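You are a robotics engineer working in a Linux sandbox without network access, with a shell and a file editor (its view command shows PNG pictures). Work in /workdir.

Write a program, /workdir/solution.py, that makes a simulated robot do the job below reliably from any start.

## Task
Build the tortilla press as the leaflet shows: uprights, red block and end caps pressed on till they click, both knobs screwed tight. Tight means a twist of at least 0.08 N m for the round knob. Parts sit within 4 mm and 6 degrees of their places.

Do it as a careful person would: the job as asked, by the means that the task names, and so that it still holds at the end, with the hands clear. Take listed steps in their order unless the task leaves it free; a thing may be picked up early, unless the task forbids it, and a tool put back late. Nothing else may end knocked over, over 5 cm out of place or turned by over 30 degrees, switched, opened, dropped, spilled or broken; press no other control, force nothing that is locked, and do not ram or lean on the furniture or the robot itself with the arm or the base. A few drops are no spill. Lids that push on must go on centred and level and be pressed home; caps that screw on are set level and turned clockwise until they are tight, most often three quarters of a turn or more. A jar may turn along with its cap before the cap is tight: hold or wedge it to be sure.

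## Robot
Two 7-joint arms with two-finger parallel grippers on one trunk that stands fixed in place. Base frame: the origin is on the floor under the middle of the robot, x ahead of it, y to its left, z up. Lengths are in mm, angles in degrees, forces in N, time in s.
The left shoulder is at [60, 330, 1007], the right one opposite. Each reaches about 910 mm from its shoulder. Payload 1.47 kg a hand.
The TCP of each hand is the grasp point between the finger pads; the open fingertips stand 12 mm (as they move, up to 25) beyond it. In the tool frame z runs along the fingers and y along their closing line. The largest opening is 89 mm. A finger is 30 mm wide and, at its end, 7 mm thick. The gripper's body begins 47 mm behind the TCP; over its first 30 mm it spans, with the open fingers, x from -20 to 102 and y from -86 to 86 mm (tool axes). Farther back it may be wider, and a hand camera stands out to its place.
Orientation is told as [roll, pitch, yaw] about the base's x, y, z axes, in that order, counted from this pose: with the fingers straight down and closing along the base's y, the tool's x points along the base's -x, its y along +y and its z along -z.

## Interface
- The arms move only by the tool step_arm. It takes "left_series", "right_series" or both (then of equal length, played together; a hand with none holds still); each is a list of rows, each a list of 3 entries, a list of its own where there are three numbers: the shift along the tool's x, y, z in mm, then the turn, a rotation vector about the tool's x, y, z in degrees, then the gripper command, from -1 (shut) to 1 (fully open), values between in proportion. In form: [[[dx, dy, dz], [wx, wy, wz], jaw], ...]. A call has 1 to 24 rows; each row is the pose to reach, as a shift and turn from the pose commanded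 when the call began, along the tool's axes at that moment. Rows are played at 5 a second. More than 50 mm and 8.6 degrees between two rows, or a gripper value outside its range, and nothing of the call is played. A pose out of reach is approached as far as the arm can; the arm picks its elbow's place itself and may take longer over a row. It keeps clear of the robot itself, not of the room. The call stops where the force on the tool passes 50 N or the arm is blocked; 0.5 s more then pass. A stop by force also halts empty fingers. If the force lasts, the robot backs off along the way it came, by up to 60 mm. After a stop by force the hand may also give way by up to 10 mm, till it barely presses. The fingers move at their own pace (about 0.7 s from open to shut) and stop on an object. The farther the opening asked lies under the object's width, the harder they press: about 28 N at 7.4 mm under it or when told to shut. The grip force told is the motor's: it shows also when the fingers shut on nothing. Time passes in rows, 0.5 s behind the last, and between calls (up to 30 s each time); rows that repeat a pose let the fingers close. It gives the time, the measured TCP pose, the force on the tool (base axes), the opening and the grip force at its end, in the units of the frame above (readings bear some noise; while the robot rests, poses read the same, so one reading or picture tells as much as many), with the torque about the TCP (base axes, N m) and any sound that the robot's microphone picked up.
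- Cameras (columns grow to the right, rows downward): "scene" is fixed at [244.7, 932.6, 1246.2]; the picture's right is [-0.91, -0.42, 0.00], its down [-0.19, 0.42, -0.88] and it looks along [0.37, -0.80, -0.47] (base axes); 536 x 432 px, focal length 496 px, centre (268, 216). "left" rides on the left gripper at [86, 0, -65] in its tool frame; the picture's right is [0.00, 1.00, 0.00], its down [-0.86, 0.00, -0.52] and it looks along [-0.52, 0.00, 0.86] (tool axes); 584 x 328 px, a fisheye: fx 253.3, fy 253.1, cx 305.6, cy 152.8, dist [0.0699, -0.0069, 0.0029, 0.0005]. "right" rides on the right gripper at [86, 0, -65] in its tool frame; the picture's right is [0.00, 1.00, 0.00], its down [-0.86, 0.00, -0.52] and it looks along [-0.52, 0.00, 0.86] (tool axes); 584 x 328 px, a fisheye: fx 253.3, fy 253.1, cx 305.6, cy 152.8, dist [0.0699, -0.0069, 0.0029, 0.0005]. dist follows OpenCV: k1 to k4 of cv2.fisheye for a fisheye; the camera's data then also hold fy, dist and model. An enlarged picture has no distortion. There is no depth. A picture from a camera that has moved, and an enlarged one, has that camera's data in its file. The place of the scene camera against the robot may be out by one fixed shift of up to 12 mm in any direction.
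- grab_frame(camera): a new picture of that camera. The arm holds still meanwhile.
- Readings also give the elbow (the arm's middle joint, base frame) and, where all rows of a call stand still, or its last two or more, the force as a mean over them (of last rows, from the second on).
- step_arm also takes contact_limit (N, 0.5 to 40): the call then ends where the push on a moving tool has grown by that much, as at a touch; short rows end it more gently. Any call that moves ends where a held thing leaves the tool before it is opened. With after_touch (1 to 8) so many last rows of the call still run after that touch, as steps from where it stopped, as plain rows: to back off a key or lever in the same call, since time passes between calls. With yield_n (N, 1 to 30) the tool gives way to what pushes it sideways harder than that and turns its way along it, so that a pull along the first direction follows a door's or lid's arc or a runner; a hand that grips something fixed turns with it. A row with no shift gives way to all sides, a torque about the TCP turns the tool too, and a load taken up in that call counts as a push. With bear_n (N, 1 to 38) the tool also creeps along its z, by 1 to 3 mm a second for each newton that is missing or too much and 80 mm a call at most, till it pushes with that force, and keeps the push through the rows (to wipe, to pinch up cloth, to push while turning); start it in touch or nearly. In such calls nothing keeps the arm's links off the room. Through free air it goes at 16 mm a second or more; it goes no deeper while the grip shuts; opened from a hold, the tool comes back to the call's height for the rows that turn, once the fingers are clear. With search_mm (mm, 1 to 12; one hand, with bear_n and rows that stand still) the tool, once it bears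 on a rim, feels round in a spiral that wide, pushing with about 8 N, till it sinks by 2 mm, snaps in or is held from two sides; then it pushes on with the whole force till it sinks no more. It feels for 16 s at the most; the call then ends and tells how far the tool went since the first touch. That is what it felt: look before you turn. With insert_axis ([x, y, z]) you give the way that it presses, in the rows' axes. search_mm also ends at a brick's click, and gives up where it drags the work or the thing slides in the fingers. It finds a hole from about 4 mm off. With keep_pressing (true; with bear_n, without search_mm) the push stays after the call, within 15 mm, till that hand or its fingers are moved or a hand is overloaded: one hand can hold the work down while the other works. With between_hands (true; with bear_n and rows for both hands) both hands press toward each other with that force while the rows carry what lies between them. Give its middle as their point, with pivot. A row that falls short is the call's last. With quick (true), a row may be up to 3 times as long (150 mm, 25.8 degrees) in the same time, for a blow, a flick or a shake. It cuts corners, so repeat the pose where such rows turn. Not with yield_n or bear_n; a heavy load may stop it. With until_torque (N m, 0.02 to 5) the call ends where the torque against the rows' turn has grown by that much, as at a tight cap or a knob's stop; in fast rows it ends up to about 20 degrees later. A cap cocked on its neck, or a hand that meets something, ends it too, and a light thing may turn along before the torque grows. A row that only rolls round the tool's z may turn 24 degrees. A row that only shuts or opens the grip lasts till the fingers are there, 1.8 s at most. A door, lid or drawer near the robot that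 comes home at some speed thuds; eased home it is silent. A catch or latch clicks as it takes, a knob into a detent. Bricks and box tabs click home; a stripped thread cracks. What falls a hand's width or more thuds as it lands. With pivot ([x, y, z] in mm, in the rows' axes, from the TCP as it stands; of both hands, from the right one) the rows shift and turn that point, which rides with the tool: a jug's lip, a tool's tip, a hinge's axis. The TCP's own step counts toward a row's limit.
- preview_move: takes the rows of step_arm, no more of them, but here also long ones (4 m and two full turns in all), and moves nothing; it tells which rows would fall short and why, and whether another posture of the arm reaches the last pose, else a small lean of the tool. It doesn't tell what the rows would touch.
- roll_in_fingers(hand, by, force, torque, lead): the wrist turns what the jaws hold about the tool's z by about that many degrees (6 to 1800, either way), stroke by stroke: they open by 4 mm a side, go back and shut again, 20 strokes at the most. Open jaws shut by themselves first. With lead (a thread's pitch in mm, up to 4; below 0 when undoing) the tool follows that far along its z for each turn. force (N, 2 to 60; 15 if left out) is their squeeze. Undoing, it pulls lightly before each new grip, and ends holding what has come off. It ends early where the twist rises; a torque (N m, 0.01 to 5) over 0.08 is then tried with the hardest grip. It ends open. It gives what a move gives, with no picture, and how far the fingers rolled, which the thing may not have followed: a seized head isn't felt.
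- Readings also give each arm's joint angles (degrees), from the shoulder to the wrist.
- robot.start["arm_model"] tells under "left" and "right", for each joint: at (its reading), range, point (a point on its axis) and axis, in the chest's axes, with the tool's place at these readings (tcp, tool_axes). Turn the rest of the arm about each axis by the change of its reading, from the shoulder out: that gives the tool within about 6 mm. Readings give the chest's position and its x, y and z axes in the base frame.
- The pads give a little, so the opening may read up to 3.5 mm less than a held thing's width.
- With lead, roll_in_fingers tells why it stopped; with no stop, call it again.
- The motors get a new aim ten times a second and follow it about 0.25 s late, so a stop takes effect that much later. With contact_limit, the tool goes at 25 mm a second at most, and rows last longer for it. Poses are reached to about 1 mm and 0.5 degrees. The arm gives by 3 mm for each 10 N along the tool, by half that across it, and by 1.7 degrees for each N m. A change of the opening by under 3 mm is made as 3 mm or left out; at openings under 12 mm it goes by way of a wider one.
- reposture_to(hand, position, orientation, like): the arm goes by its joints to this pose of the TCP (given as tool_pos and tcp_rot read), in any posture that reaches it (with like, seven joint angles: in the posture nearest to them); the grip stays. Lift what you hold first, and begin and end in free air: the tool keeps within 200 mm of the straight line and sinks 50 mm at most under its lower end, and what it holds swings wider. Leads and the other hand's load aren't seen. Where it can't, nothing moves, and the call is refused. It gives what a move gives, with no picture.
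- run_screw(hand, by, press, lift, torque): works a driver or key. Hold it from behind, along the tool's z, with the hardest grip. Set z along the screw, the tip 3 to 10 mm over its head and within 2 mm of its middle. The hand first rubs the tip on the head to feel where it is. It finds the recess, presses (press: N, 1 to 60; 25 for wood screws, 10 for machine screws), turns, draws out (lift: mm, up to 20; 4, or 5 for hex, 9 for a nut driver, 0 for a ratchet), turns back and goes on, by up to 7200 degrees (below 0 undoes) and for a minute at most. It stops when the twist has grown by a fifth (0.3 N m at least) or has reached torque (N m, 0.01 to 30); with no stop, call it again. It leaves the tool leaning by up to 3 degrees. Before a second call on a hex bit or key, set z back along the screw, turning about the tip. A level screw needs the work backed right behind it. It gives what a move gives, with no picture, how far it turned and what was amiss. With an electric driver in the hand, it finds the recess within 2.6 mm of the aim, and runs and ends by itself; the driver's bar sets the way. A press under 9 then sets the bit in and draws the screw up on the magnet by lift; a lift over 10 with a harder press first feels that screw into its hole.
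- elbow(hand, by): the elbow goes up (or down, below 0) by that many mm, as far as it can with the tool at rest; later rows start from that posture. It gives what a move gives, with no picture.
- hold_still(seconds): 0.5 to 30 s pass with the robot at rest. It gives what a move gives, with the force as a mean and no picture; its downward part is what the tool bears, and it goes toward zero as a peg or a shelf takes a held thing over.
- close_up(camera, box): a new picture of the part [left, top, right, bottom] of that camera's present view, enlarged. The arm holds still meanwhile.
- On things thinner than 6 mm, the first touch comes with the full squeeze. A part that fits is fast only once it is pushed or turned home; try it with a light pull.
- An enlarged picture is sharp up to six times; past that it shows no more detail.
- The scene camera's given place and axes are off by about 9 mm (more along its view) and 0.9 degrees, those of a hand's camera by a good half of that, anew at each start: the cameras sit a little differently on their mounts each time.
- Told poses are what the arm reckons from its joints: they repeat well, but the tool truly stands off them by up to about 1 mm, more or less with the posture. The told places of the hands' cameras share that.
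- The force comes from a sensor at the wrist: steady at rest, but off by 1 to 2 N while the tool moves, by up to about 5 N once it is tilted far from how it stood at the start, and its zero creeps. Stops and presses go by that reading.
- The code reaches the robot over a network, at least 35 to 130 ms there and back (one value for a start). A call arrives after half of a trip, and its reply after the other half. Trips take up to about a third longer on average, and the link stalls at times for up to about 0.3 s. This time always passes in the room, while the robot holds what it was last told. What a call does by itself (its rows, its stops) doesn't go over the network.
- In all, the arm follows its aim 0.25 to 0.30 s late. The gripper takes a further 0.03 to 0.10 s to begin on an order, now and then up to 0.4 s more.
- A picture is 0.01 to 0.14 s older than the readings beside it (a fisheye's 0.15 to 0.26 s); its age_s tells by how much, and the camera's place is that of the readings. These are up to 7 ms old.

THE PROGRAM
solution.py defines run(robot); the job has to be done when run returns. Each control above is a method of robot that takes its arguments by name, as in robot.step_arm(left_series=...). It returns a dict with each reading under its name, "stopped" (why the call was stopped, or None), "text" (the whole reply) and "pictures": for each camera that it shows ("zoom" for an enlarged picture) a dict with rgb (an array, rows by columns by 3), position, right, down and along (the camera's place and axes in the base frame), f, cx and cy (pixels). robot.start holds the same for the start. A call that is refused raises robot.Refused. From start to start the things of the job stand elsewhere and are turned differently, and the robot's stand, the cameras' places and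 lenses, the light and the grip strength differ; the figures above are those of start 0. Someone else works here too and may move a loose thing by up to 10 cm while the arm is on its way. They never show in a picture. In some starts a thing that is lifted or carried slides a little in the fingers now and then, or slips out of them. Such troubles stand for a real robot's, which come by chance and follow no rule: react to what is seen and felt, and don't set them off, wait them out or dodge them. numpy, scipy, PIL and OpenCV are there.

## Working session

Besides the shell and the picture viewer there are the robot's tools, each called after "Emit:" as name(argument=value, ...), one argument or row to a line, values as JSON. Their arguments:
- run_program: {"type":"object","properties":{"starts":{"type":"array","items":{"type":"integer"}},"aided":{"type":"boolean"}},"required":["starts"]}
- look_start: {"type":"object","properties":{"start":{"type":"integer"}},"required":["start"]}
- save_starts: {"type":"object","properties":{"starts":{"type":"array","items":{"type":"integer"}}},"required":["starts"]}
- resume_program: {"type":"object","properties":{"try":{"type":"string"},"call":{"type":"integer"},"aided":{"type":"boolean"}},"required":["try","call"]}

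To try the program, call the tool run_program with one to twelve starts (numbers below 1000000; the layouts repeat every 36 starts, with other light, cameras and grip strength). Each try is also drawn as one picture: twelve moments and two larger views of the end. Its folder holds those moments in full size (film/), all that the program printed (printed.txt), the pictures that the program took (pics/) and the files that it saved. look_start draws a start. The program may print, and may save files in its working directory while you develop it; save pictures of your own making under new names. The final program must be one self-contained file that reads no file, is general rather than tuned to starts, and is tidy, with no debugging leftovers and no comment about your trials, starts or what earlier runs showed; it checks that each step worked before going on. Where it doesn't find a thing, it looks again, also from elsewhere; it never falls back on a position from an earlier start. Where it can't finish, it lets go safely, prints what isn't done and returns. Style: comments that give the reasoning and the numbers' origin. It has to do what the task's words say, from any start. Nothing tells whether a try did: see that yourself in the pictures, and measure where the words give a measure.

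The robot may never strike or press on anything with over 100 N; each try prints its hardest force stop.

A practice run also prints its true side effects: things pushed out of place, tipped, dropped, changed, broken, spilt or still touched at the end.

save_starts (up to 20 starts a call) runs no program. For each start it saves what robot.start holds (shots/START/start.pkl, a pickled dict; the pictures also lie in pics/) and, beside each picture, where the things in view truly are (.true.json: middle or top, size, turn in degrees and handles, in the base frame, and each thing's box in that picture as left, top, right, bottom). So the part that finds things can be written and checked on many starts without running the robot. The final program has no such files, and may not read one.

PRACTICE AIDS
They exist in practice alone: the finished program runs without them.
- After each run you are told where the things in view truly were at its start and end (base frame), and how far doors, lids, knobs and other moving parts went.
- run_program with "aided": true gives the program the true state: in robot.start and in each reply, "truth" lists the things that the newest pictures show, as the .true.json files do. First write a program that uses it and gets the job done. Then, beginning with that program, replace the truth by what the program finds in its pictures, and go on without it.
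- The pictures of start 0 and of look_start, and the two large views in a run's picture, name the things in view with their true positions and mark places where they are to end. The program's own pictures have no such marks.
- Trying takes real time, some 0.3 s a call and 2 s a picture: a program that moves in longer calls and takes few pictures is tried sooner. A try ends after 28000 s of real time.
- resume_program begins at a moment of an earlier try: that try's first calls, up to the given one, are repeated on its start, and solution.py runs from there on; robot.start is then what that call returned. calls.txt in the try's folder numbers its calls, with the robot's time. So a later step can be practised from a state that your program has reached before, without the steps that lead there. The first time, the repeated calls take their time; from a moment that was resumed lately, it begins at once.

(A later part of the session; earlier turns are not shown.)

```bash
cd /workdir; cat src/g_plan.py; cat dev/debug.py; cat dev/build.py
```

```text
# ----------------------------------------------------------------------------
# Choosing a grasp, and a place to lay a part down where one grasp will not do
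# ----------------------------------------------------------------------------
LEAN_LIMIT = 62     # beyond this the wrist comes down to the table
REGRASP_COST = 5    # all costs are about 1 for what is a little awkward
APPROACH = 36.0     # the fingers come and go along their length over this distance
RELEASE_PLAY = 9    # they open by this much to let a part go
SKEWS = tuple(itertools.product((0, -12, 12, -24, 24, -36, 36, -45, 45), (0, -10, 10)))


class Grasps:
    """All ways to hold a shape, as tool poses in its frame; [k, t] is way k on its twin t."""

    def __init__(self, shape):
        rows = []
        for axis, width, points in shape.holds:
            tip = tip_reach(width)
            pad = np.array([(x, width / 2 - 1.2, tip - z)
                            for x in np.arange(-13.5, 14, 3) for z in np.arange(1.5, 39, 3)])
            balls = hand_balls(width + 8)
            angles, sides = range(0, 360, 15), (1, -1)
            if shape is KNOB:       # its twins hold the other angles about its axis already, and so its other side
                angles, sides = ([0], sides) if axis[2] else (angles, [1])
            for point, a, past, side in itertools.product(points, angles, (-6, -3, 0, 3, 6.5, 12, 18), sides):
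                z = turn(axis, a) @ np.roll(axis, 1)
                G = pose(point + (past - tip) * z, np.array([np.cross(side * axis, z), side * axis, z]).T)
                gaps = np.maximum(shape.distance(apply(G, pad)), shape.distance(apply(G, pad * (1, -1, 1))))
                touching = apply(G, pad[gaps < 0] * (1, 0, 1))
                area = 9 * len(touching)
                if area < 80 or (shape.distance(apply(G, balls[:, :3])) - balls[:, 3] - 4 * balls[:, 4]).min() < 3:
                    continue
                contact = touching.mean(0)
                # Two pads of 28 N at a friction of 0.5 hold 28 N mm for each mm that the contact spreads.
                spread = np.linalg.norm(touching - contact, axis=1).mean()
                strain = 0.01 * shape.grams * (np.linalg.norm(contact - shape.middle) + 5) / (28 * spread)
                contact, cost = apply(inv(G), contact), 250 / area + 4 * strain
                if shape is KNOB:   # near the pads' edge, a small slide squeezes it out; end to end, it lies aslant
                    cost += abs(contact[0]) / 8 + 3 * axis[2]
                rows.append((G, width, area, contact, cost))
        tools, self.widths, self.areas, self.contacts, self.costs = map(np.array, zip(*rows))
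        self.tools = np.array(shape.twins)[None] @ tools[:, None]


grasps_of = functools.cache(Grasps)


def lean(tools):
    return np.degrees(np.arccos(np.clip(-tools[..., 2, 2], -1, 1)))


def arm_cost(arm, tools, lean_limit=LEAN_LIMIT):
    """Grows as the hand leans, the arm nears its full length or folds up, and the last joint nears its stop."""
    stretch, roll, wrist = arm.posture(tools)
    cost = (lean(tools) / 45) ** 2 + (np.maximum(np.abs(roll) - 120, 0) / 40) ** 2
    cost += (np.maximum(stretch - 0.86, 0) / 0.06) ** 2 + (np.maximum(0.5 - stretch, 0) / 0.1) ** 2
    cost += (np.maximum(-arm.sign * wrist[..., 1] - 0.5 * (wrist[..., 0] - 250), 0) / 80) ** 2     # across the trunk
    cost += (np.maximum(290 - np.hypot(wrist[..., 0], 0.7 * wrist[..., 1]), 0) / 25) ** 2           # close before it
    if arm.other.busy:  # seen from above, the two arms have to stay apart from the shoulders to the hands
        def outline(arm, tools):
            hub = tools[..., :2, 3] - WRIST_BACK * tools[..., :2, 2]
            return hub[..., None, :] + np.linspace(0, 0.7, 6)[:, None] * (arm.shoulder[:2] - hub)[..., None, :]

        between = outline(arm, tools)[..., None, :] - outline(arm.other, arm.other.pose)
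        apart = np.linalg.norm(between, axis=-1).min((-1, -2))
        cost += (np.maximum(210 - apart, 0) / 20) ** 2
    return np.where((lean(tools) > lean_limit) | (stretch > 0.99) | (stretch < 0.36), np.inf, cost)


def hand_cost(bench, arm, tools, widths, play, thing, lean_limit=LEAN_LIMIT, way_in=None):
    """The cost of each tool pose with the fingers open by play round the thing, and of getting there
    along the fingers. The thing itself is left out; with way_in, the shut hand also comes that way."""
    cost = arm_cost(arm, tools, lean_limit)
    if way_in is not None:
        cost = np.maximum(cost, arm_cost(arm, pose(-way_in) @ tools, lean_limit))
    for width in np.unique(widths):
        room = np.full(len(tools), FAR)
        moves = [(width, 0 * Z, 0)] + [(width + play, 0 * Z, back) for back in (0, APPROACH / 2, APPROACH)]
        for opening, offset, back in moves + ([] if way_in is None else [(width, -way_in, 0)]):
            left = np.flatnonzero((widths == width) & np.isfinite(cost) & (room > 1.5))
            if len(left):
                there = pose(offset) @ tools[left] @ pose((0, 0, -back))
                room[left] = np.minimum(room[left], bench.hand_room(arm, there, opening, [thing]))
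        cost += np.where(widths != width, 0, np.where(room > 1.5, 2.5 / np.maximum(room, 1), np.inf))
    return cost


class Goal:
    """A pose for a part, the way in which it gets there, how far the hand may lean there,
    and the point of the part that the hand's camera should see meanwhile."""

    def __init__(self, T, way_in=-20 * Z, lean_limit=LEAN_LIMIT, watch=None):
        self.T, self.way_in, self.lean_limit, self.watch = T, way_in, lean_limit, watch

    def costs(self, bench, arm, thing, tools, widths):
        """For tool poses in the part's frame, with a last axis for its twins."""
        stack, widths = (self.T @ tools).reshape(-1, 4, 4), np.repeat(widths, tools.shape[-3])
        cost = hand_cost(bench, arm, stack, widths, RELEASE_PLAY, thing, self.lean_limit, self.way_in)
        if self.watch is not None:
            point = apply(self.T, self.watch)
            sight = np.einsum("nji,nj->ni", stack[:, :3, :3], point - stack[:, :3, 3]) - CAMERA_MOUNT[:3, 3]
            # The camera sees from -5 to 68 degrees off the fingers' line.
            off_axis = np.abs(np.degrees(np.arctan2(-sight[:, 0], sight[:, 2])) - 32)
            cost += np.minimum((np.maximum(off_axis - 32, 0) / 5) ** 2, 4)
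            spot, eyes = point - self.way_in, (stack @ CAMERA_MOUNT)[:, :3, 3] - self.way_in
            cost += 2 * ~in_sight(eyes, spot, bench.screens([thing], spot))
        return cost.reshape(tools.shape[:-2])


def resting(shape, up, yaw, spot):
    """The pose of a shape that lies on a spot with its direction up pointing upward."""
    R = turn(Z, yaw) @ aligning(up, Z)
    return pose(np.r_[spot[:2] - (R @ shape.middle)[:2], spot[2] - (shape.corners @ R.T)[:, 2].min()], R)


def free_spot(bench, thing):
    """The roomiest flat place for a part, on the base's disc, a board or the table between them."""
    spots = [bench.press[:3, 3]]
    for board in bench.every(PLATE_BOARD, LEVER_BOARD):
        inset = min(thing.shape.radius, 70) + 5
        spots += [apply(board.T, (x, y, 0)) for x in np.linspace(inset - 165, 165 - inset, 9)
                  for y in np.linspace(inset - 120, 120 - inset, 7)]
    spots = np.array(spots)
    flats = bench.every(PLATE_BOARD, LEVER_BOARD, BASE)
    room = bench.room(spots + 15 * Z, flats + [thing], table=False) - thing.shape.radius
    for board in flats:
        for low, high in board.shape.boxes[1:]:
            fitting = apply(board.T, (low + high) / 2)
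            room = np.minimum(room, np.linalg.norm(spots - fitting, axis=1) - 25 - thing.shape.radius)
    # Both the part's own side and a point 540 mm ahead, where a hand can lean every way, are near.
    handy = vec(540, np.clip(thing.middle[1], -330, 330), 0)
    return spots[np.argmax(np.minimum(room, 60) - 0.15 * np.linalg.norm((spots - handy)[:, :2], axis=1))]


def stopovers(bench, thing):
    """The poses in which a part can be laid on the free spot. A long one may fit there only some ways round."""
    shape, spot = thing.shape, free_spot(bench, thing)
    # One grip turns a part by 90 degrees, and a knob on its head needs 107. Let go level, it sinks by the rest itself.
    ups = shape.rests + [Y] * int(shape is KNOB and thing.T[2, 2] < -0.5)
    poses = np.array([resting(shape, up, yaw, spot) for up in ups
                      for yaw in (range(0, 360, 30) if abs(up[2]) < 1 or len(shape.twins) < 24 else [0])])
    room = bench.room(apply_each(poses, shape.samples[::2, :3]) + 5 * Z, [thing]).min(1)
    return [Goal(T) for T in poses[room >= min(room.max(), 3)]]


def pick_options(bench, arm, thing, skew=(0, 0)):
    """For each way to hold the thing: the cost of taking it so, the tool pose and the opening to come with.
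    skew turns the hand out of true, about the vertical and about the level line along the pads;
    the shutting fingers then turn the part. That is a last resort, as it may shove what lies beside it."""
    grasps = grasps_of(thing.shape)
    count, twins = grasps.tools.shape[:2]
    tools, widths = (thing.T @ grasps.tools).reshape(-1, 4, 4), np.repeat(grasps.widths, twins)
    plays = [(16, 0), (9, 1.5)]
    if any(skew):
        contacts = np.einsum("nij,nj->ni", tools[:, :3, :3], np.repeat(grasps.contacts, twins, 0)) + tools[:, :3, 3]
        R = turn(Z, skew[0]) @ turn(unit(np.cross(Z, tools[:, :3, 1])), skew[1])
        tools[:, :3, 3] = contacts + np.einsum("nij,nj->ni", R, tools[:, :3, 3] - contacts)
        tools[:, :3, :3] = R @ tools[:, :3, :3]
        plays = [(14 + 0.75 * abs(skew[0]) + 0.3 * abs(skew[1]), 2 + 0.1 * abs(skew[0]) + 0.2 * abs(skew[1]))]
    costs = np.array([hand_cost(bench, arm, tools, widths, play, thing) + extra for play, extra in plays])
    best = costs.min(0).reshape(count, twins).argmin(1) + twins * np.arange(count)
    openings = widths + np.array(plays)[costs.argmin(0), 0]
    # A tilt of 10 degrees raises one pad by 6 mm, and turned fingers would push the end of a part away.
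    unsafe = grasps.areas < 80 + 12 * abs(skew[1])
    if skew[0]:
        off_middle = np.linalg.norm(contacts[best] - thing.middle, axis=1)
        unsafe |= off_middle > thing.shape.radius - 14 - 18 * np.tan(np.radians(abs(skew[0])))
    cost = np.where(unsafe, np.inf, costs.min(0)[best] + grasps.costs)
    return cost, tools[best], openings[best], grasps.tools.reshape(-1, 4, 4)[best]


class Plan:
    def __init__(self, cost, arm, thing, tool, opening, grasp, width, goal):
        self.cost, self.arm, self.thing, self.opening, self.width, self.goal = cost, arm, thing, opening, width, goal
        self.tool = inv(thing.T) @ tool     # where the tool goes, in the part's frame
        self.in_hand = inv(grasp)           # where the part then is, in the tool frame


def plan_move(bench, arms, things, goal, shun=(), stops=True, skews=((0, 0),)):
    """The cheapest first move of one of the things toward the goal, with up to two stopovers; or None.
    shun: tool poses that have failed."""
    grasps = grasps_of(things[0].shape)
    picks = functools.cache(functools.partial(pick_options, bench))

    def place_costs(place, thing):
        return np.array([place.costs(bench, arm, thing, grasps.tools, grasps.widths).min(1) for arm in arms])

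    def cheapest(things, targets):
        plans = []
        for thing, (a, arm), skew in itertools.product(things, enumerate(arms), skews):
            cost, tools, openings, holds = picks(arm, thing, skew)
            for failed in shun:     # a trace over 2.9 is a turn of under 18 degrees
                cost = cost + 6 * (np.einsum("nij,ij->n", tools[:, :3, :3], failed[:3, :3]) > 2.9)
            for place, costs, rest in targets:
                k = np.argmin(cost + costs[a])
                plans.append(Plan(cost[k] + costs[a, k] + rest, arm, thing, tools[k], openings[k],
                                  holds[k], grasps.widths[k], place))
        return min(plans, key=lambda plan: plan.cost)

    direct = (goal, place_costs(goal, things[0] if len(things) == 1 else None), 0)
    plan = cheapest(things, [direct])
    if plan.cost > REGRASP_COST + 4 and stops:
        thing = min(things, key=lambda thing: min(picks(arm, thing, skew)[0].min() for arm in arms for skew in skews))
        places = stopovers(bench, thing)
        costs = np.array([place_costs(place, thing) for place in places])
        rest = (costs + direct[1] + grasps.costs).min((1, 2)) + REGRASP_COST
        hops = np.array([(costs + c + grasps.costs).min((1, 2)) for c in costs]) + REGRASP_COST
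        targets = [direct, *zip(places, costs, np.minimum(rest, (hops + rest).min(1)))]
        plan = min(plan, cheapest([thing], targets), key=lambda plan: plan.cost)
    return plan if np.isfinite(plan.cost) else None


# ----------------------------------------------------------------------------
# Pushing a part to where it can be taken. The hand reaches far only by leaning outward, and it can
# lean only along its pads; so a far part has to point at the robot. Others lie too close together.
# ----------------------------------------------------------------------------
def slide(thing, point, way):
    """The poses, 5 mm apart, of a lying part whose point is pushed along a level way, for as long as the finger
    stays within 40 degrees of square to its side. It bears on its corners, so the friction of the table
    acts as if it were gathered on a ring through them."""
    T, ring = thing.T, thing.shape.radius
    for pushed in range(0, 90, 5):
        before, touch = thing.shape.distance(apply(inv(T), point + np.outer((pushed - 5, pushed), way)))
        if before - touch < 5 * np.cos(np.radians(40)):
            return
        middle = apply(T, thing.shape.middle)
        lever = (point + pushed * way - middle) * (1, 1, 0)
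        shift = 5 * (ring ** 2 * way + lever * (lever @ way)) / (ring ** 2 + lever @ lever)
        T = pose(middle + shift, turn(Z, np.degrees(np.cross(lever, shift)[2]) / ring ** 2)) @ pose(-middle) @ T
        yield T


def dropped(bench, shape, T):
    """A part that has been pushed off its prop comes to lie flat on the table."""
    up = max(np.r_[T[:3, :3].T, -T[:3, :3].T], key=lambda axis: axis[2])
    flat = pose(T[:3, 3], aligning(up, Z) @ T[:3, :3])
    flat = shifted(flat, (bench.table - apply(flat, shape.corners)[:, 2].min()) * Z)
    return flat if bench.room(apply(flat, shape.samples[:, :3]), table=False).min() > 0 else T


def push_lines(thing):
    """Points on the sides of a part, at half of its height there, with level ways to push them."""
    shape, axes = thing.shape, thing.T[:3, :3].T
    sizes = np.ptp(shape.corners, axis=0)
    for normal, along in itertools.permutations(np.argsort(np.abs(axes[:, 2]))[:2]):
        for side, offset in itertools.product((-1, 1), {0, 11 - sizes[along] / 2, sizes[along] / 2 - 11}):
            point = thing.middle + side * sizes[normal] / 2 * axes[normal] + offset * axes[along]
            for bearing in (0, -22, 22):
                yield point, turn(Z, heading(-side * axes[normal]) + bearing) @ X


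def push_tools(arm, thing, point, way):
    """Tool poses, upright or leaning outward, with the shut fingertips 5 mm short of a point
    and at least 6 mm under the top of the part."""
    out, balls = heading(point - arm.shoulder), hand_balls(0)
    leans = [(0, 0), *itertools.product((25, 45, 58), (-30, 0, 30))]
    tools = np.array([pose(point + up * Z, hand_rotation(out + bearing + twist, tilt * turn(Z, out + bearing) @ -Y))
                      for up in (3, -1) for tilt, bearing in leans for twist in (90, 180, 270)])
    lowest = (balls[:, :3] @ tools[:, 2, :3].T - balls[:, 3:4]).min(0)
    tools[:, :3, 3] -= np.c_[tip_reach(0) * tools[:, :2, 2], lowest]
    for _ in range(40):
        close = (thing.shape.distance(apply_each(inv(thing.T) @ tools, balls[:, :3])) - balls[:, 3]).min(1) < 5
        tools[close, :3, 3] -= 1.5 * way
    return tools[~close]


def hardship(bench, arms, thing):
    """The cost of the best grasp. If there is none, a hundred times the share of its length that an arm would need."""
    cost, grasps = min(min(pick_options(bench, arm, thing)[0].min() for arm in arms), 130), grasps_of(thing.shape)
    arm = min(arms, key=lambda arm: np.linalg.norm(arm.shoulder - thing.middle))
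    for width in np.unique(grasps.widths) if cost > 99 else ():
        tools = (thing.T @ grasps.tools[grasps.widths == width]).reshape(-1, 4, 4)
        tools = tools[lean(tools) < LEAN_LIMIT]
        stretch = np.maximum(arm.posture(tools)[0], 0.99)
        cost = 100 * stretch[bench.hand_room(arm, tools, width + RELEASE_PLAY, [thing]) > 1.5].min(initial=cost / 100)
    return cost


def plan_push(bench, arms, things):
    """The push that best helps to take one of the things. Returns the hardship after it, and None or the push:
    the arm, the thing, the tool's pose before it, the tool's shift, and where the thing should end."""
    def finger_costs(bench, arm, tools):
        return np.where(bench.hand_room(arm, tools, 0) > 2.5, arm_cost(arm, tools), np.inf)

    options = [(np.inf, np.inf, None)]
    for thing in things:
        rest, outline = Bench(), np.r_[thing.shape.corners, thing.shape.samples[::2, :3]]
        rest.table, rest.things = bench.table, [other for other in bench.things if other is not thing]
        heights, before = apply(thing.T, outline)[:, 2], hardship(bench, arms, thing)
        if np.ptp(heights) > 45:    # on end, it would topple
            continue
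        # What it lies on may touch its foot, so only the part of it above that needs room.
        outline = outline[heights > heights.min() + 3]
        least = min(rest.room(apply(thing.T, outline)).min() - 1, 2)
        for (point, way), arm in itertools.product(push_lines(thing), arms):
            tools = push_tools(arm, thing, point, way)
            costs, steps = finger_costs(rest, arm, tools), []
            for k, T in enumerate(slide(thing, point, way)):
                shift = 5 * (k + 2) * way
                costs = np.maximum(costs, finger_costs(rest, arm, pose(shift) @ tools))
                if not np.isfinite(costs).any() or rest.room(apply(T, outline)).min() < least:
                    break
                steps.append((costs.min() / 2 + k / 10, tools[costs.argmin()], shift, T))
            for cost, tool, shift, T in steps[:2:-3]:
                T = dropped(rest, thing.shape, T)
                after = hardship(rest, arms, Thing(thing.shape, T))
                if after < before - 3:
                    options.append((after + cost, after, (arm, thing, tool, shift, T)))
    return min(options, key=lambda option: option[0])[1:]


# ---- development aids (not part of the final program) ----
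import pickle, time, traceback, os
CALLS = [0]
def fmt(x):
    if isinstance(x, np.ndarray): return "[" + " ".join(f"{v:.1f}".replace("-0.0", "0").replace(".0", "") for v in x.ravel()) + "]"
    if isinstance(x, (tuple, list)): return "(" + " ".join(map(fmt, x)) + ")"
    return f"{x:.2f}" if isinstance(x, (float, np.floating)) else str(x)
def log(*a):
    with open("log.txt", "a") as f: f.write(" ".join(map(fmt, a)) + "\n")
def pp(T):
    return fmt(T[:3, 3]) + fmt(Rotation.from_matrix(T[:3, :3]).as_euler("xyz", degrees=True))
def trace_call(link, name, args, reply):
    CALLS[0] += 1
    extra = [l for l in reply["text"].split("\n") if not l.startswith(("left_", "right_", "chest", "t:", "left joints", "right joints"))]
    s = f"#{CALLS[0]} t={link.last['t']} {name} " + str({k: (len(v) if k.endswith('series') else np.round(v, 2).tolist() if isinstance(v, (list, float)) else v) for k, v in args.items()})
    if name not in ("close_up", "hold_still", "preview_move"):
        for h in ("left", "right"):
            if h + "_series" in args or args.get("hand") == h:
                s += f" {h[0]} p={reply[h+'_tool_pos']} r={reply[h+'_tcp_rot']} F={reply[h+'_contact_force']} M={reply[h+'_torque']} o={reply[h+'_opening']} g={reply[h+'_finger_force']} q={np.round(reply[h+'_joint angles']).astype(int).tolist()}"
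    if name == "close_up":
        side = args["camera"]
        with open("views.txt", "a") as f: f.write(f"{CALLS[0]} {side} {link.last[side + '_opening']}\n")
        extra = []
    with open("calls_log.txt", "a") as f: f.write(s + (" || " + " | ".join(extra) if extra else "") + "\n")
    if reply.get("truth"): link.truth = reply["truth"]
def overlay(name, views, items, scale=0.75):
    from PIL import Image
    ims = []
    for v in views:
        im = np.ascontiguousarray(v.rgb.copy())
        for shape, T in items:
            P = apply(T, shape.edges(apply(inv(T), v.camera[:3, 3]))[0])
            P = P[v.shows(P, 0, [(s, t) for s, t in items if t is not T])]
            for u in v.project(P): cv2.circle(im, (int(u[0] * 16), int(u[1] * 16)), 14, (0, 255, 255), -1, cv2.LINE_AA, 4)
        ims.append(cv2.resize(im, None, fx=scale, fy=scale, interpolation=cv2.INTER_AREA))
    Image.fromarray(np.hstack(ims)).save(name if "/" in name else f"ov_{CALLS[0]:03d}_{name.replace(' ', '_')}.jpg", quality=88)
NAMES = {"press base": "BASE", "press plate": "PLATE", "press lever": "LEVER", "long pin": "LONG_PIN", "short pin": "SHORT_PIN", "short cheek": "CHEEK", "tall post": "POST",
         "pressure block": "BLOCK", "red end cap": "CAP", "round knob": "KNOB", "press plate board": "PLATE_BOARD", "press lever board": "LEVER_BOARD"}
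def truth_pose(t):
    """rough pose from a truth entry (direction of any tilt is unknown)"""
    if t["name"] not in NAMES: return None
    shape = globals()[NAMES[t["name"]]]; c = vec(*t["centre"]); R = turn(Z, t["yaw"])
    if shape in (PLATE_BOARD, LEVER_BOARD): return shape, pose(c, turn(Z, t["yaw"] + 90))
    if shape in (CHEEK, POST, KNOB, LONG_PIN, SHORT_PIN, CAP): R = R @ turn(X, t["tilt"])
    if shape in (LONG_PIN, SHORT_PIN, CAP): R = turn(Z, t["yaw"] + 90) @ turn(Y, 90)
    return shape, pose(c - R @ shape.middle, R)
def bench_from_truth(things):
    bench = Bench(); bench.table = 740.0
    for t in things:
        r = truth_pose(t)
        if r: bench.things.append(Thing(*r))
    base = bench.every(BASE)[0]; base.seat = np.eye(4)
    left = bench.every(PLATE_BOARD)[0]
    if not bench.every(LEVER_BOARD):
        pin = bench.every(LONG_PIN)[0]; R = turn(Z, heading(pin.T[:3, 2]))
        bench.things.append(Thing(LEVER_BOARD, pose(np.r_[(pin.middle - R @ vec(9, 88, 0))[:2], 750], R)))
    lane = np.mean([b.T[1, 3] for b in bench.every(PLATE_BOARD, LEVER_BOARD)])
    bench.things.append(Thing(LEAFLET, pose((base.T[0, 3] + 237, lane, 740), turn(Y, 27))))
    return bench
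def checkpoint(link, bench, name):
    ids = {id(v): k for k, v in globals().items() if isinstance(v, Shape)}
    state = dict(table=bench.table, things=[(ids[id(t.shape)], t.T.tolist(), None if t.seat is None else t.seat.tolist()) for t in bench.things],
                 arms=[(a.mount_error.tolist(), a.asked_opening, bench.things.index(a.held) if a.held else None, None if a.in_hand is None else a.in_hand.tolist(), a.width, a.white.tolist()) for a in link.arms], sure=[t.sure for t in bench.things], calls=CALLS[0])
    import json
    json.dump(state, open(f"cp_{CALLS[0]:04d}_{name.replace(' ', '_')}.json", "w"))
    import resource
    log("== checkpoint", CALLS[0], name, "t =", link.last["t"], "MB", resource.getrusage(0).ru_maxrss // 1024, "cpu", int(time.process_time()), time.strftime("%H:%M"))
RESUME = None
class Enough(BaseException): pass
TROUBLES = [0, 14]
def stop_on_trouble():
    TROUBLES[0] += 1
    if TROUBLES[0] >= TROUBLES[1]: raise Enough()
def start_up(robot):
    """link and bench, from the truth or from an embedded checkpoint"""
    if RESUME is None:
        link = Link(robot); return link, None
    state, extra = RESUME
    robot.start.setdefault("pictures", {})
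    for side in ("left", "right"): robot.start["pictures"][side] = dict(extra["lens"], rgb=np.zeros((328, 584, 3)))
    robot.start["arm_model"] = extra["arm_model"]
    link = Link(robot); bench = Bench(); bench.table = state["table"]; CALLS[0] = state["calls"]
    for name, T, seat in state["things"]:
        t = Thing(globals()[name], np.array(T)); t.seat = None if seat is None else np.array(seat); bench.things.append(t)
    for t, s in zip(bench.things, state["sure"]): t.sure = s
    for a, (m, o, h, ih, w, white) in zip(link.arms, state["arms"]):
        a.white = np.float32(white)
        a.mount_error, a.asked_opening, a.width = np.array(m), o, w
        a.held, a.in_hand = (None if h is None else bench.things[h]), (None if ih is None else np.array(ih))
        if a.held: a.taken_from = a.held.T; a.held.T = a.pose @ a.in_hand
    return link, bench
def all_truth(robot, link):
    """truth of everything, after moving both hands to see the whole table"""
    seen = {}
    def add(ts):
        for t in ts or []: seen[(t["name"], tuple(t["centre"]))] = t
    add(robot.start.get("truth"))
    return list(seen.values())
def save_views(name, views, **more):
    rows = [dict(side=v.arm.side, told=v.told, tool=v.tool, focal=v.focal, centre=v.centre, opening=v.opening, png=cv2.imencode(".png", v.rgb)[1].tobytes(),
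                 mount=v.arm.mount_error, white=v.arm.white) for v in views]
    pickle.dump(dict(views=rows, **more), open(name, "wb"))
def load_views(name):
    d = pickle.load(open(name, "rb")); views = []
    class A: pass
    for r in d["views"]:
        a = A(); a.side, a.mount_error, a.pose, a.opening, a.held = r["side"], r["mount"], r["tool"], r["opening"], None
        a.other = A(); a.other.opening, a.other.pose = 88, pose((0, 0, 3000))
        R = r["told"][:3, :3]
        views.append(View(dict(right=R[:, 0], down=R[:, 1], along=R[:, 2], position=r["told"][:3, 3], f=r["focal"], cx=r["centre"][0] + .5, cy=r["centre"][1] + .5,
                               rgb=cv2.imdecode(np.frombuffer(r["png"], np.uint8), 1)), a))
        a.white = r.get("white", np.float32([1.07, 1.02, 0.91]))
    if "white" not in d["views"][0] and len(views) == 17:
        for k in (1, 9):
            w = np.median([sample(v.blurred(3), v.project(d['press'][None, :3, 3])[None])[0, 0] for v in views[k:k + 4]], 0)
            for v in views[k:k + 8]: v.arm.white = w / w.mean()
    return views, d
def resumed(builder, steps):
    if RESUME is None: return builder, steps
    link, bench = start_up(builder.link.robot)
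    builder = Builder(link, bench); builder.centre = bench.press[:3, 3]
    steps = list(builder.steps())
    return builder, steps[len(bench.mounted) + (len(bench.mounted) > 1 or abs(wrap(heading(bench.press[:3, 0]) + 90)) < 9):]
def prepare_start(robot):
    if RESUME is not None:
        extra = RESUME[1]
        robot.start.setdefault("pictures", {})
        for side in ("left", "right"): robot.start["pictures"][side] = dict(extra["lens"], rgb=np.zeros((328, 584, 3)))
        robot.start["arm_model"] = extra["arm_model"]
_run = run
def run(robot):
    prepare_start(robot)
    try: _run(robot)
    except Enough: log("enough troubles")
def inject(self, tool):
    """aiming errors: 2.5 to 4 mm in the first two attempts"""
    r = (2.5, 2.5 + CALLS[0] % 4 / 2, 0, 0, 0, 0, 0, 0, 0)[self.failures]
    log("INJECT", r)
    return shifted(tool, r * turn(Z, 77 * CALLS[0]) @ X)
FORCED = []
def force_end_grip(self, plan, shape, things, goal):
    lying = [t for t in things if abs(t.T[2, 2]) < 0.5]
    if shape is not KNOB or FORCED or not lying: return plan
    FORCED.append(1)
    g = grasps_of(KNOB); keep = g.costs; g.costs = np.where(g.widths == 32, keep, 1e3)
    forced = plan_move(self.bench, self.arms, lying[:1], goal); g.costs = keep
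    log("FORCED", forced and forced.width)
    return forced if forced and forced.width == 32 else plan
"""build.py [final | extra files... [checkpoint.json]]: concatenates src/*.py into solution.py"""
import sys, glob, json
args = sys.argv[1:]
text = "".join(open(f).read() for f in sorted(glob.glob('/workdir/src/*.py')))
if args[:1] == ['final']:
    text = "".join(l for l in text.splitlines(True) if not l.rstrip().endswith('# DEBUG'))
else:
    text += open('/workdir/dev/debug.py').read() + "".join("\n\n" + open(f).read() for f in args if f.endswith('.py'))
    for f in args:
        if f.endswith('.json'):
            extra = dict(lens=dict(f=253.3, fy=253.1, cx=305.6, cy=152.8, dist=[0.0699, -0.0069, 0.0029, 0.0005]),
                         arm_model=__import__('pickle').load(open('/workdir/shots/0/start.pkl', 'rb'))['arm_model'])
            text += f"\nRESUME = ({json.load(open(f))!r}, {extra!r})\n"
open('/workdir/solution.py', 'w').write(text)
compile(text, 'solution.py', 'exec')
print(len(text.splitlines()), 'lines')
```

```bash
cd /workdir; cat src/e_arm.py src/f_bench.py
```

```text
# ----------------------------------------------------------------------------
# The arms
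# ----------------------------------------------------------------------------
DOWN = np.diag([-1.0, 1.0, -1.0])   # the tool's axes at roll, pitch and yaw 0
UPPER_ARM, FOREARM = 297.7, 351.2   # these four lengths are those of robot.start["arm_model"]
WRIST_BACK, WRIST_ASIDE = 247.0, 76.0
WRIST_RADIUS = 52.0
MARGIN = 12.0   # kept round the bulky parts of the hand, which are modelled roughly


class Trouble(Exception):
    """A step did not work out."""


def hand_rotation(twist, swing=(0, 0, 0)):
    """The fingers down and turned by twist about the vertical, then swung by a level rotation vector."""
    return turn(swing, 1) @ turn(Z, twist) @ DOWN


def twist_and_swing(R):
    swing = aligning(-Z, R[:, 2])
    return heading(swing.T @ R @ DOWN @ X), rotvec(swing)


class Arm:
    def __init__(self, link, side):
        self.link, self.side = link, side
        self.sign = 1 if side == "left" else -1
        start = link.robot.start
        self.model = start["arm_model"][side]
        self.chest = pose(start["chest position"], np.array(start["chest axes"]).T)
        self.shoulder = apply(self.chest, self.model["point"][0])
        self.lens = {key: start["pictures"][side][key] for key in ("f", "fy", "cx", "cy", "dist")}
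        self.picture_size = start["pictures"][side]["rgb"].shape[1::-1]
        self.mount_error = np.eye(4)
        self.white = np.float32([1.07, 1.02, 0.91])     # warm daylight, until the disc has been seen
        self.asked_opening = FULL_OPENING
        self.held, self.in_hand, self.width = None, None, 0.0   # a Thing, its pose in the tool frame, the opening
        self.taken_from = None
        self.busy = False

    def reading(self, name):
        return np.array(self.link.last[f"{self.side}_{name}"], float)

    @property
    def pose(self):
        R = Rotation.from_euler("xyz", self.reading("tcp_rot"), degrees=True).as_matrix()
        return pose(self.reading("tool_pos"), R @ DOWN)

    @property
    def opening(self):
        return float(self.reading("opening"))

    @property
    def force(self):
        return self.reading("contact_force")

    @property
    def roll(self):
        return -self.sign * self.reading("joint angles")[6]

    @property
    def other(self):
        return self.link.arms[self.sign > 0]

    def distance(self, points):
        """About how far each point is from this hand, its forearm and what it holds; they are taken as balls."""
        hand = [(0, 0, -25, 30), (0, 0, -110, 60), (0, 0, -170, 48), (0, 0, -220, 48), (0, 0, -270, 48),
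                (90, 0, -72, 24), (55, 0, -100, 20)]
        half = self.opening / 2
        finger = [(half + 3, tip_reach(self.opening) - 18, 24), (half + 22, -55, 26), (30, -55, 38)]
        hand = np.array(hand + [(0, side * y, z, radius) for y, z, radius in finger for side in (-1, 1)], float)
        wrist = apply(self.links(self.reading("joint angles"))[5], self.model["point"][5])
        centres = np.r_[apply(self.pose, hand[:, :3]), np.linspace(wrist, self.reading("elbow"), 7)]
        radii = np.r_[hand[:, 3], np.full(7, WRIST_RADIUS)]
        distances = [np.linalg.norm(points - centre, axis=-1) - radius for centre, radius in zip(centres, radii)]
        if self.held:
            distances.append(self.held.shape.distance(apply(inv(self.held.T), points)))
        return np.min(distances, 0)

    def balls(self, tools, opening):
        """The hand and its wrist as balls, for a stack of tool poses: the centres, and the radii with their margins."""
        balls = hand_balls(opening)
        centres = np.concatenate([apply_each(tools, balls[:, :3]), self.posture(tools)[2][:, None]], 1)
        return centres, np.r_[balls[:, 3] + MARGIN * balls[:, 4], WRIST_RADIUS + MARGIN]

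    def swept(self, poses):
        """The same along a path, with the outline of what the hand holds."""
        tools = np.array(poses)
        centres, radii = self.balls(tools, max(self.opening, self.asked_opening))
        if self.held:
            outline = apply(self.in_hand, np.r_[self.held.shape.corners, self.held.shape.samples[::3, :3]])
            centres = np.concatenate([centres, apply_each(tools, outline)], 1)
            radii = np.r_[radii, np.zeros(len(outline))]
        return centres, radii

    def passes(self, poses):
        """Whether a path keeps off the other arm, or at least comes no nearer to it."""
        path = [self.pose] + [P for A, B in itertools.pairwise([self.pose, *poses]) for P in line_poses(A, B, 15)]
        centres, radii = self.swept(path)
        room = (self.other.distance(centres) - radii).min(1)
        return room.min() > min(room[0] - 1, -3)    # both hands are modelled some mm too large

    def posture(self, tools):
        """For a stack of tool poses: the share of the arm's length needed, the last joint's angle
        (about the tool's z, 0 with the camera away from the shoulder) and the wrist's place."""
        z, hub = tools[..., :3, 2], tools[..., :3, 3] - WRIST_BACK * tools[..., :3, 2]
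        out = hub - self.shoulder
        ahead = unit(np.cross(z, np.cross(Z, out)))
        wrist = hub - WRIST_ASIDE * ahead
        stretch = np.linalg.norm(wrist - self.shoulder, axis=-1) / (UPPER_ARM + FOREARM)
        x = tools[..., :3, 0]
        return stretch, np.degrees(np.arctan2((np.cross(ahead, x) * z).sum(-1), (ahead * x).sum(-1))), wrist

    def links(self, angles):
        """How each link stands at these joint angles, against the model."""
        model = self.model
        turns = turn(unit(np.array(model["axis"])), (angles - model["at"])[:, None])
        joints = [pose(point - R @ point, R) for point, R in zip(np.array(model["point"]), turns)]
        return list(itertools.accumulate(joints, np.matmul, initial=self.chest))

    def tool_at(self, angles):
        """The tool's pose at these joint angles, to about 6 mm."""
        return self.links(angles)[-1] @ pose(self.model["tcp"], np.array(self.model["tool_axes"]).T)

    def angles_for(self, T):
        """Joint angles that reach T with the elbow up and all joints well inside their ranges, or None."""
        low, high = np.array(self.model["range"]).T
        easy = vec(-self.sign * heading(T[:3, 3] - self.shoulder), 10, 0, 100, 0, 70, 0)
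        weights = 1 / vec(600, 900, 400, 3000, 1000, 1500, 3000)

        def misfit(angles):
            tight = np.maximum(np.maximum(low + 25 - angles, angles - high + 25), 0)
            return np.r_[difference(self.tool_at(angles), T) * (0.1, 0.1, 0.1, 0.5, 0.5, 0.5),
                         (angles - easy) * weights, tight / 60]

        fits = [least_squares(misfit, easy + (0, 0, 0, 0, 0, bend, roll), bounds=(low + 3, high - 3), max_nfev=40)
                for bend in (0, -90) for roll in (-120, 0, 120)]
        best = min(fits, key=lambda result: result.cost)
        return best.x if np.abs(best.fun[:6]).max() < 0.5 else None

    def within_reach(self, T):
        """T, drawn level toward the shoulder if it needs over 95 % of the arm's length."""
        while self.posture(T)[0] > 0.95:
            T = shifted(T, 4 * unit((self.shoulder - self.posture(T)[2]) * (1, 1, 0.3)))
        return T

    def rows(self, poses):
        local = [inv(self.pose) @ T for T in poses]
        jaw = float(np.clip(2 * self.asked_opening / FULL_OPENING - 1, -1, 1))
        return [[T[:3, 3].tolist(), rotvec(T[:3, :3]).tolist(), jaw] for T in local]

    def follow(self, poses, **options):
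        """Plays poses, one a row, and tells why the arm stopped short, if it did."""
        for k in range(0, len(poses), 22):
            chunk = list(poses[k:k + 22])
            # The arm ends a little off its aim; a row more keeps the first step of a call legal.
            chunk = line_poses(self.pose, chunk[0], 49, 8.4) + chunk[1:]
            if len(chunk) > 24:
                return "it fell short"
            stopped = self.link.call("step_arm", **{self.side + "_series": self.rows(chunk)}, **options)["stopped"]
            self.check_hold()
            if stopped:
                return stopped
        return None

    def move(self, T, step=45, **options):
        return self.follow(line_poses(self.pose, T, step), **options)

    def shift(self, offset, step=45, **options):
        return self.move(shifted(self.pose, offset), step, **options)

    def stay(self, count=1, **options):
        return self.link.call("step_arm", **{self.side + "_series": self.rows([self.pose] * count)}, **options)

    def grip(self, opening):
        self.asked_opening = opening
        self.stay()

    def check_hold(self):
        """Held parts are 18 mm wide at least, and the fingers shut as soon as one is gone."""
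        if self.held and self.opening < self.width - 4:
            thing, self.held = self.held, None
            thing.sure = False
            raise Trouble(f"the {thing.shape.name} slipped out of the fingers")

    def reaches(self, poses):
        """Whether the arm, from its present posture, can follow these poses."""
        kept = [poses[k] for k in np.unique(np.linspace(0, len(poses) - 1, 24).round().astype(int))]
        return "fall short" not in self.link.call("preview_move", **{self.side + "_series": self.rows(kept)})["text"]

    @property
    def contorted(self):
        """The arm picks its elbow's place as it goes, and in time winds its joints against each other."""
        angles = np.abs(self.reading("joint angles"))
        return angles[0] > 125 or angles[2] > 100 or angles[4] > 135 or self.reading("elbow")[2] < self.shoulder[2]

    @property
    def pinned(self):
        """Whether the last joint is at an end of its range, which are at 175 degrees."""
        return abs(self.roll) > 170

    def reposture(self, T, angles):
        """Goes to T by the joints, in the posture nearest to the angles; tells whether there was a way."""
        orientation = Rotation.from_matrix(T[:3, :3] @ DOWN).as_euler("xyz", degrees=True).tolist()
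        try:
            self.link.call("reposture_to", hand=self.side, position=T[:3, 3].tolist(), orientation=orientation,
                           like=angles.tolist())
        except Trouble:
            return False
        self.check_hold()
        return True

    def look(self, point, radius):
        """An enlarged picture of so many mm around a point."""
        if self.link.moved:     # a picture is up to 0.26 s old, and the arm settles for some tenths more
            self.link.call("hold_still", seconds=0.5)
        q = apply(inv(self.pose @ CAMERA_MOUNT @ self.mount_error), point)
        x, y = q[:2] / max(q[2], 30)
        half = float(np.clip(radius * np.linalg.norm(q) / max(q[2], 30) ** 2, 0.2, 0.9))
        # The picture comes square, as wide as the box, so a flat box can reach past the fisheye's top.
        lens = self.lens
        K = np.array([[lens["f"], 0, lens["cx"]], [0, lens["fy"], lens["cy"]], [0, 0, 1]])
        ends = cv2.fisheye.distortPoints(np.array([[[x - half, y], [x + half, y]]]), K, vec(*lens["dist"]))[0]
        width, height = self.picture_size
        left = int(np.clip(ends[0, 0], 0, width - 60))
        right = int(np.clip(ends[1, 0], left + 60, width))
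        row = int(np.clip(ends[:, 1].mean(), 8, height - 8))
        reply = self.link.call("close_up", camera=self.side, box=[left, row - 8, right, row + 8])
        return View(reply["pictures"]["zoom"], self)


def line_poses(A, B, step, degrees=8.0):
    """Even steps from A to B, without A."""
    way = difference(B, A)
    count = int(max(1, np.ceil(np.linalg.norm(way[:3]) / step), np.ceil(np.linalg.norm(way[3:]) / degrees)))
    return [nudged(A, way * k / count) for k in range(1, count + 1)]


class Link:
    """Makes the calls and keeps the newest readings."""

    def __init__(self, robot):
        self.robot, self.last, self.moved = robot, robot.start, False
        self.clicks = 0
        self.arms = [Arm(self, "left"), Arm(self, "right")]

    def call(self, name, **arguments):
        try:
            reply = getattr(self.robot, name)(**arguments)
        except self.robot.Refused as refusal:
            log("REFUSED", name, refusal)  # DEBUG
            raise Trouble(f"{name} was refused: {refusal}") from refusal
        if "left_tool_pos" in reply:
            self.last = reply
            for arm in self.arms:
                if arm.held:
                    arm.held.T = arm.pose @ arm.in_hand
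        if name != "preview_move":
            self.moved = name not in ("hold_still", "close_up")
        self.clicks += any(line.startswith("heard") and "snap" in line for line in reply["text"].splitlines())
        trace_call(self, name, arguments, reply)  # DEBUG
        return reply


# ----------------------------------------------------------------------------
# The bench: what lies where, and how much room it leaves
# ----------------------------------------------------------------------------
FAR = 60.0      # room beyond this many mm is of no interest
FLAT_THINGS = (PLATE_BOARD, LEVER_BOARD, CLUTTER)


class Thing:
    def __init__(self, shape, T):
        self.shape, self.T = shape, T
        self.seat = None    # its pose in the press frame, once it is mounted
        self.sure = False   # whether it has been seen from near by to lie so

    @property
    def middle(self):
        return apply(self.T, self.shape.middle)


class Bench:
    def __init__(self):
        self.things, self.table = [], 0.0
        self.phantoms = []      # shapes and places that a near look did not bear out

    def every(self, *shapes):
        return [thing for thing in self.things if thing.shape in shapes]

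    def loose(self, shape):
        return [thing for thing in self.every(shape) if thing.seat is None]

    @property
    def mounted(self):
        return [thing for thing in self.things if thing.seat is not None]

    @property
    def frame(self):
        """The base and the uprights in it: they stand rigidly together, while the other parts have play."""
        return [thing for thing in self.mounted if thing.shape in (BASE, CHEEK, POST)]

    @property
    def press(self):
        """The press frame."""
        return self.every(BASE)[0].T

    @press.setter
    def press(self, T):
        for thing in self.mounted:
            thing.T = T @ thing.seat

    def screens(self, skip, near):
        """The things that may hide something near a point from a camera above."""
        return [(thing.shape, thing.T) for thing in self.things if thing not in skip and thing.shape not in FLAT_THINGS
                and np.linalg.norm(thing.middle - near) < thing.shape.radius + 190]

    def room(self, points, skip=(), table=True):
        """How far each point is from the nearest thing."""
        flat = points.reshape(-1, 3)
        room = flat[:, 2] - self.table if table else np.full(len(flat), 2 * FAR)
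        for thing in self.things:
            if thing not in skip:
                corners = apply(thing.T, thing.shape.corners)
                near = np.flatnonzero(((flat > corners.min(0) - 2 * FAR) & (flat < corners.max(0) + 2 * FAR)).all(1))
                room[near] = np.minimum(room[near], thing.shape.distance(apply(inv(thing.T), flat[near])))
        return room.reshape(points.shape[:-1])

    def hand_room(self, arm, tools, opening, skip=()):
        """The least room round the hand and its wrist, for a stack of tool poses. The other hand counts if at work."""
        centres, radii = arm.balls(tools, opening)
        room = self.room(centres, skip)
        if arm.other.busy:
            room = np.minimum(room, arm.other.distance(centres))
        return np.minimum((room - radii).min(1), FAR)

    def path_room(self, arm, poses):
        """The least room round the hand and what it holds, along a path that is to be played now."""
        centres, radii = arm.swept(poses)
        return (np.minimum(self.room(centres, [arm.held]), arm.other.distance(centres)) - radii).min()

    def dismiss(self, thing):
        """Forgets a thing that must have been a misreading, and keeps it from being found again at once."""
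        self.things.remove(thing)
        self.phantoms.append((thing.shape, thing.middle))


def landing(bench, A, B):
    """From A to B; among the things, the last 50 mm at 50 mm a second. A stop by force comes 0.27 s after 50 N,
    and at that speed the push has not grown to 100 N by then."""
    if B[2, 3] > bench.table + 200:
        return line_poses(A, B, 45)
    near = nudged(B, difference(A, B) * 50 / max(gap(A, B)[0], 50))
    return line_poses(A, near, 45)[int(gap(A, near)[0] < 1):] + line_poses(near, B, 10)


def ways(bench, arm, T):
    """Free paths to T: near by, straight there; else up, across and down, as low as leaves 25 mm of room,
    with the hand twisting the short way round or the long one."""
    start = arm.pose
    distance, turning = gap(T, start)
    straight = line_poses(start, T, 15, 5)
    ends = min(bench.path_room(arm, [start]), bench.path_room(arm, [T]))
    if distance < 160 and turning < 30 and bench.path_room(arm, straight) > min(ends - 1, 20):
        yield landing(bench, start, T)
    (twist, swing), (last_twist, last_swing) = twist_and_swing(start[:3, :3]), twist_and_swing(T[:3, :3])
    short = wrap(last_twist - twist)
    # A far move stays 130 mm up, over things that may have been moved or missed.
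    lowest = max(start[2, 3], T[2, 3], bench.table + 130 * (distance > 200))
    for by in sorted((short, short - 360 * np.sign(short)), key=lambda by: (abs(arm.roll - by) > 190, abs(by))):
        count = int(max(distance / 40, np.hypot(by, np.linalg.norm(last_swing - swing)) / 7.5) + 1)
        level = [pose(start[:3, 3] + s * (T - start)[:3, 3],
                      hand_rotation(twist + s * by, swing + s * (last_swing - swing)))
                 for s in np.linspace(0, 1, count + 1)]
        for height in lowest + np.arange(0, 330, 30):
            across = [arm.within_reach(shifted(P, (height - P[2, 3]) * Z)) for P in level]
            if bench.path_room(arm, across) > 25:
                yield line_poses(start, across[0], 45)[:-1] + across + landing(bench, across[-1], T)
                break


def play(bench, arm, poses):
    """Follows a path. Empty fingers may still be round what they let go, so they stay as they are till clear."""
    asked, first = arm.asked_opening, 0
    if not arm.held and abs(asked - arm.opening) > 3:
        room = [bench.hand_room(arm, np.array([arm.pose] + poses), opening)
                for opening in np.linspace(arm.opening, asked, 5)]
        first = np.argmax(np.min(room, 0) > 12)
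    for opening, part in ((arm.opening, poses[:first]), (asked, poses[max(first - 1, 0):])):
        arm.asked_opening = opening
        stopped = arm.follow(part)
        if stopped:
            raise Trouble(f"the {arm.side} hand was stopped on its way: {stopped}")


def raised(bench, arm, T):
    """T, well above everything."""
    return arm.within_reach(shifted(T, max(bench.table + 240 - T[2, 3], 0) * Z))


def rise(bench, arm):
    """Lifts the tool well above everything. With a joint at the end of its range the arm cannot go straight up;
    then the hand turns or leans on the next 20 mm, whichever way frees that joint."""
    play(bench, arm, line_poses(arm.pose, raised(bench, arm, arm.pose), 45))
    for by, axis, sign in itertools.product((20, 45, 70), (Z, Y, X), (1, -1)):
        start = arm.pose
        if raised(bench, arm, start)[2, 3] < start[2, 3] + 25:
            return
        turned = shifted(start, 20 * Z) @ pose(rotation=turn(axis, sign * by))
        path = line_poses(start, turned, 45) + line_poses(turned, raised(bench, arm, turned), 45)
        room = min(bench.path_room(arm, [start]) - 1, 10)
        log("  rise", arm.side, by, axis, sign, pp(start), arm.reading("joint angles"), room, bench.path_room(arm, path))  # DEBUG
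        if bench.path_room(arm, path) > room and arm.passes(path) and arm.reaches(path):
            play(bench, arm, path)


def unwind(bench, arm, T):
    """Takes the arm by its joints to an easy posture over T. The tool may then sink by 50 mm and stray sideways,
    so this is done well above everything; and in steps, if it would stray too far."""
    log("unwind", arm.side, arm.reading("joint angles"), bool(arm.held))  # DEBUG
    easy = arm.angles_for(T)
    if easy is None or not arm.passes([raised(bench, arm, arm.pose), raised(bench, arm, T), T]):
        raise Trouble(f"the {arm.side} arm cannot get to its place")
    rise(bench, arm)
    first = arm.reading("joint angles")
    if not arm.reposture(raised(bench, arm, T), easy):
        for angles in np.linspace(first, easy, int(np.abs(easy - first).max() / 45) + 2)[1:]:
            step = raised(bench, arm, arm.tool_at(angles))
            if bench.path_room(arm, [step]) > 40:
                arm.reposture(step, angles)


def travel(bench, arm, T, then=None):
    """Takes the tool to T, in a posture that also lets it go on to a further pose, with some turn to spare."""
    further = [] if then is None else [then @ pose(rotation=turn(Z, spare)) for spare in (0, 5, -5)]
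    for unwound in (False, True):
        if unwound:
            unwind(bench, arm, T)
        elif arm.contorted and not arm.held and gap(T, arm.pose)[0] > 160:
            continue
        for poses in ways(bench, arm, T):
            if not arm.passes(poses): log("travel: other arm in the way", arm.side)  # DEBUG
            if arm.passes(poses) and arm.reaches(poses + further):
                play(bench, arm, poses)
                if max(gap(arm.pose, T)) < 6 and not (further and arm.contorted and not arm.held and not unwound):
                    return
                log("travel: short", gap(arm.pose, T), arm.reading("joint angles"))  # DEBUG
                break
    raise Trouble(f"the {arm.side} hand finds no way to its place")


def park(bench, arm):
    """Takes a hand out to its own side, clear of the other arm's work; with a part, low and over the table."""
    ahead, up = (bench.press[0, 3], 200) if arm.held else (360, 290)
    place = vec(ahead, arm.sign * 470, bench.table + up)
    if np.linalg.norm(arm.pose[:3, 3] - place) > 30:
        options = np.array([pose(place, hand_rotation(twist)) for twist in range(0, 360, 10)])
        travel(bench, arm, options[np.argmin(np.abs(arm.posture(options)[1] - np.clip(arm.roll, -110, 110)))])
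```

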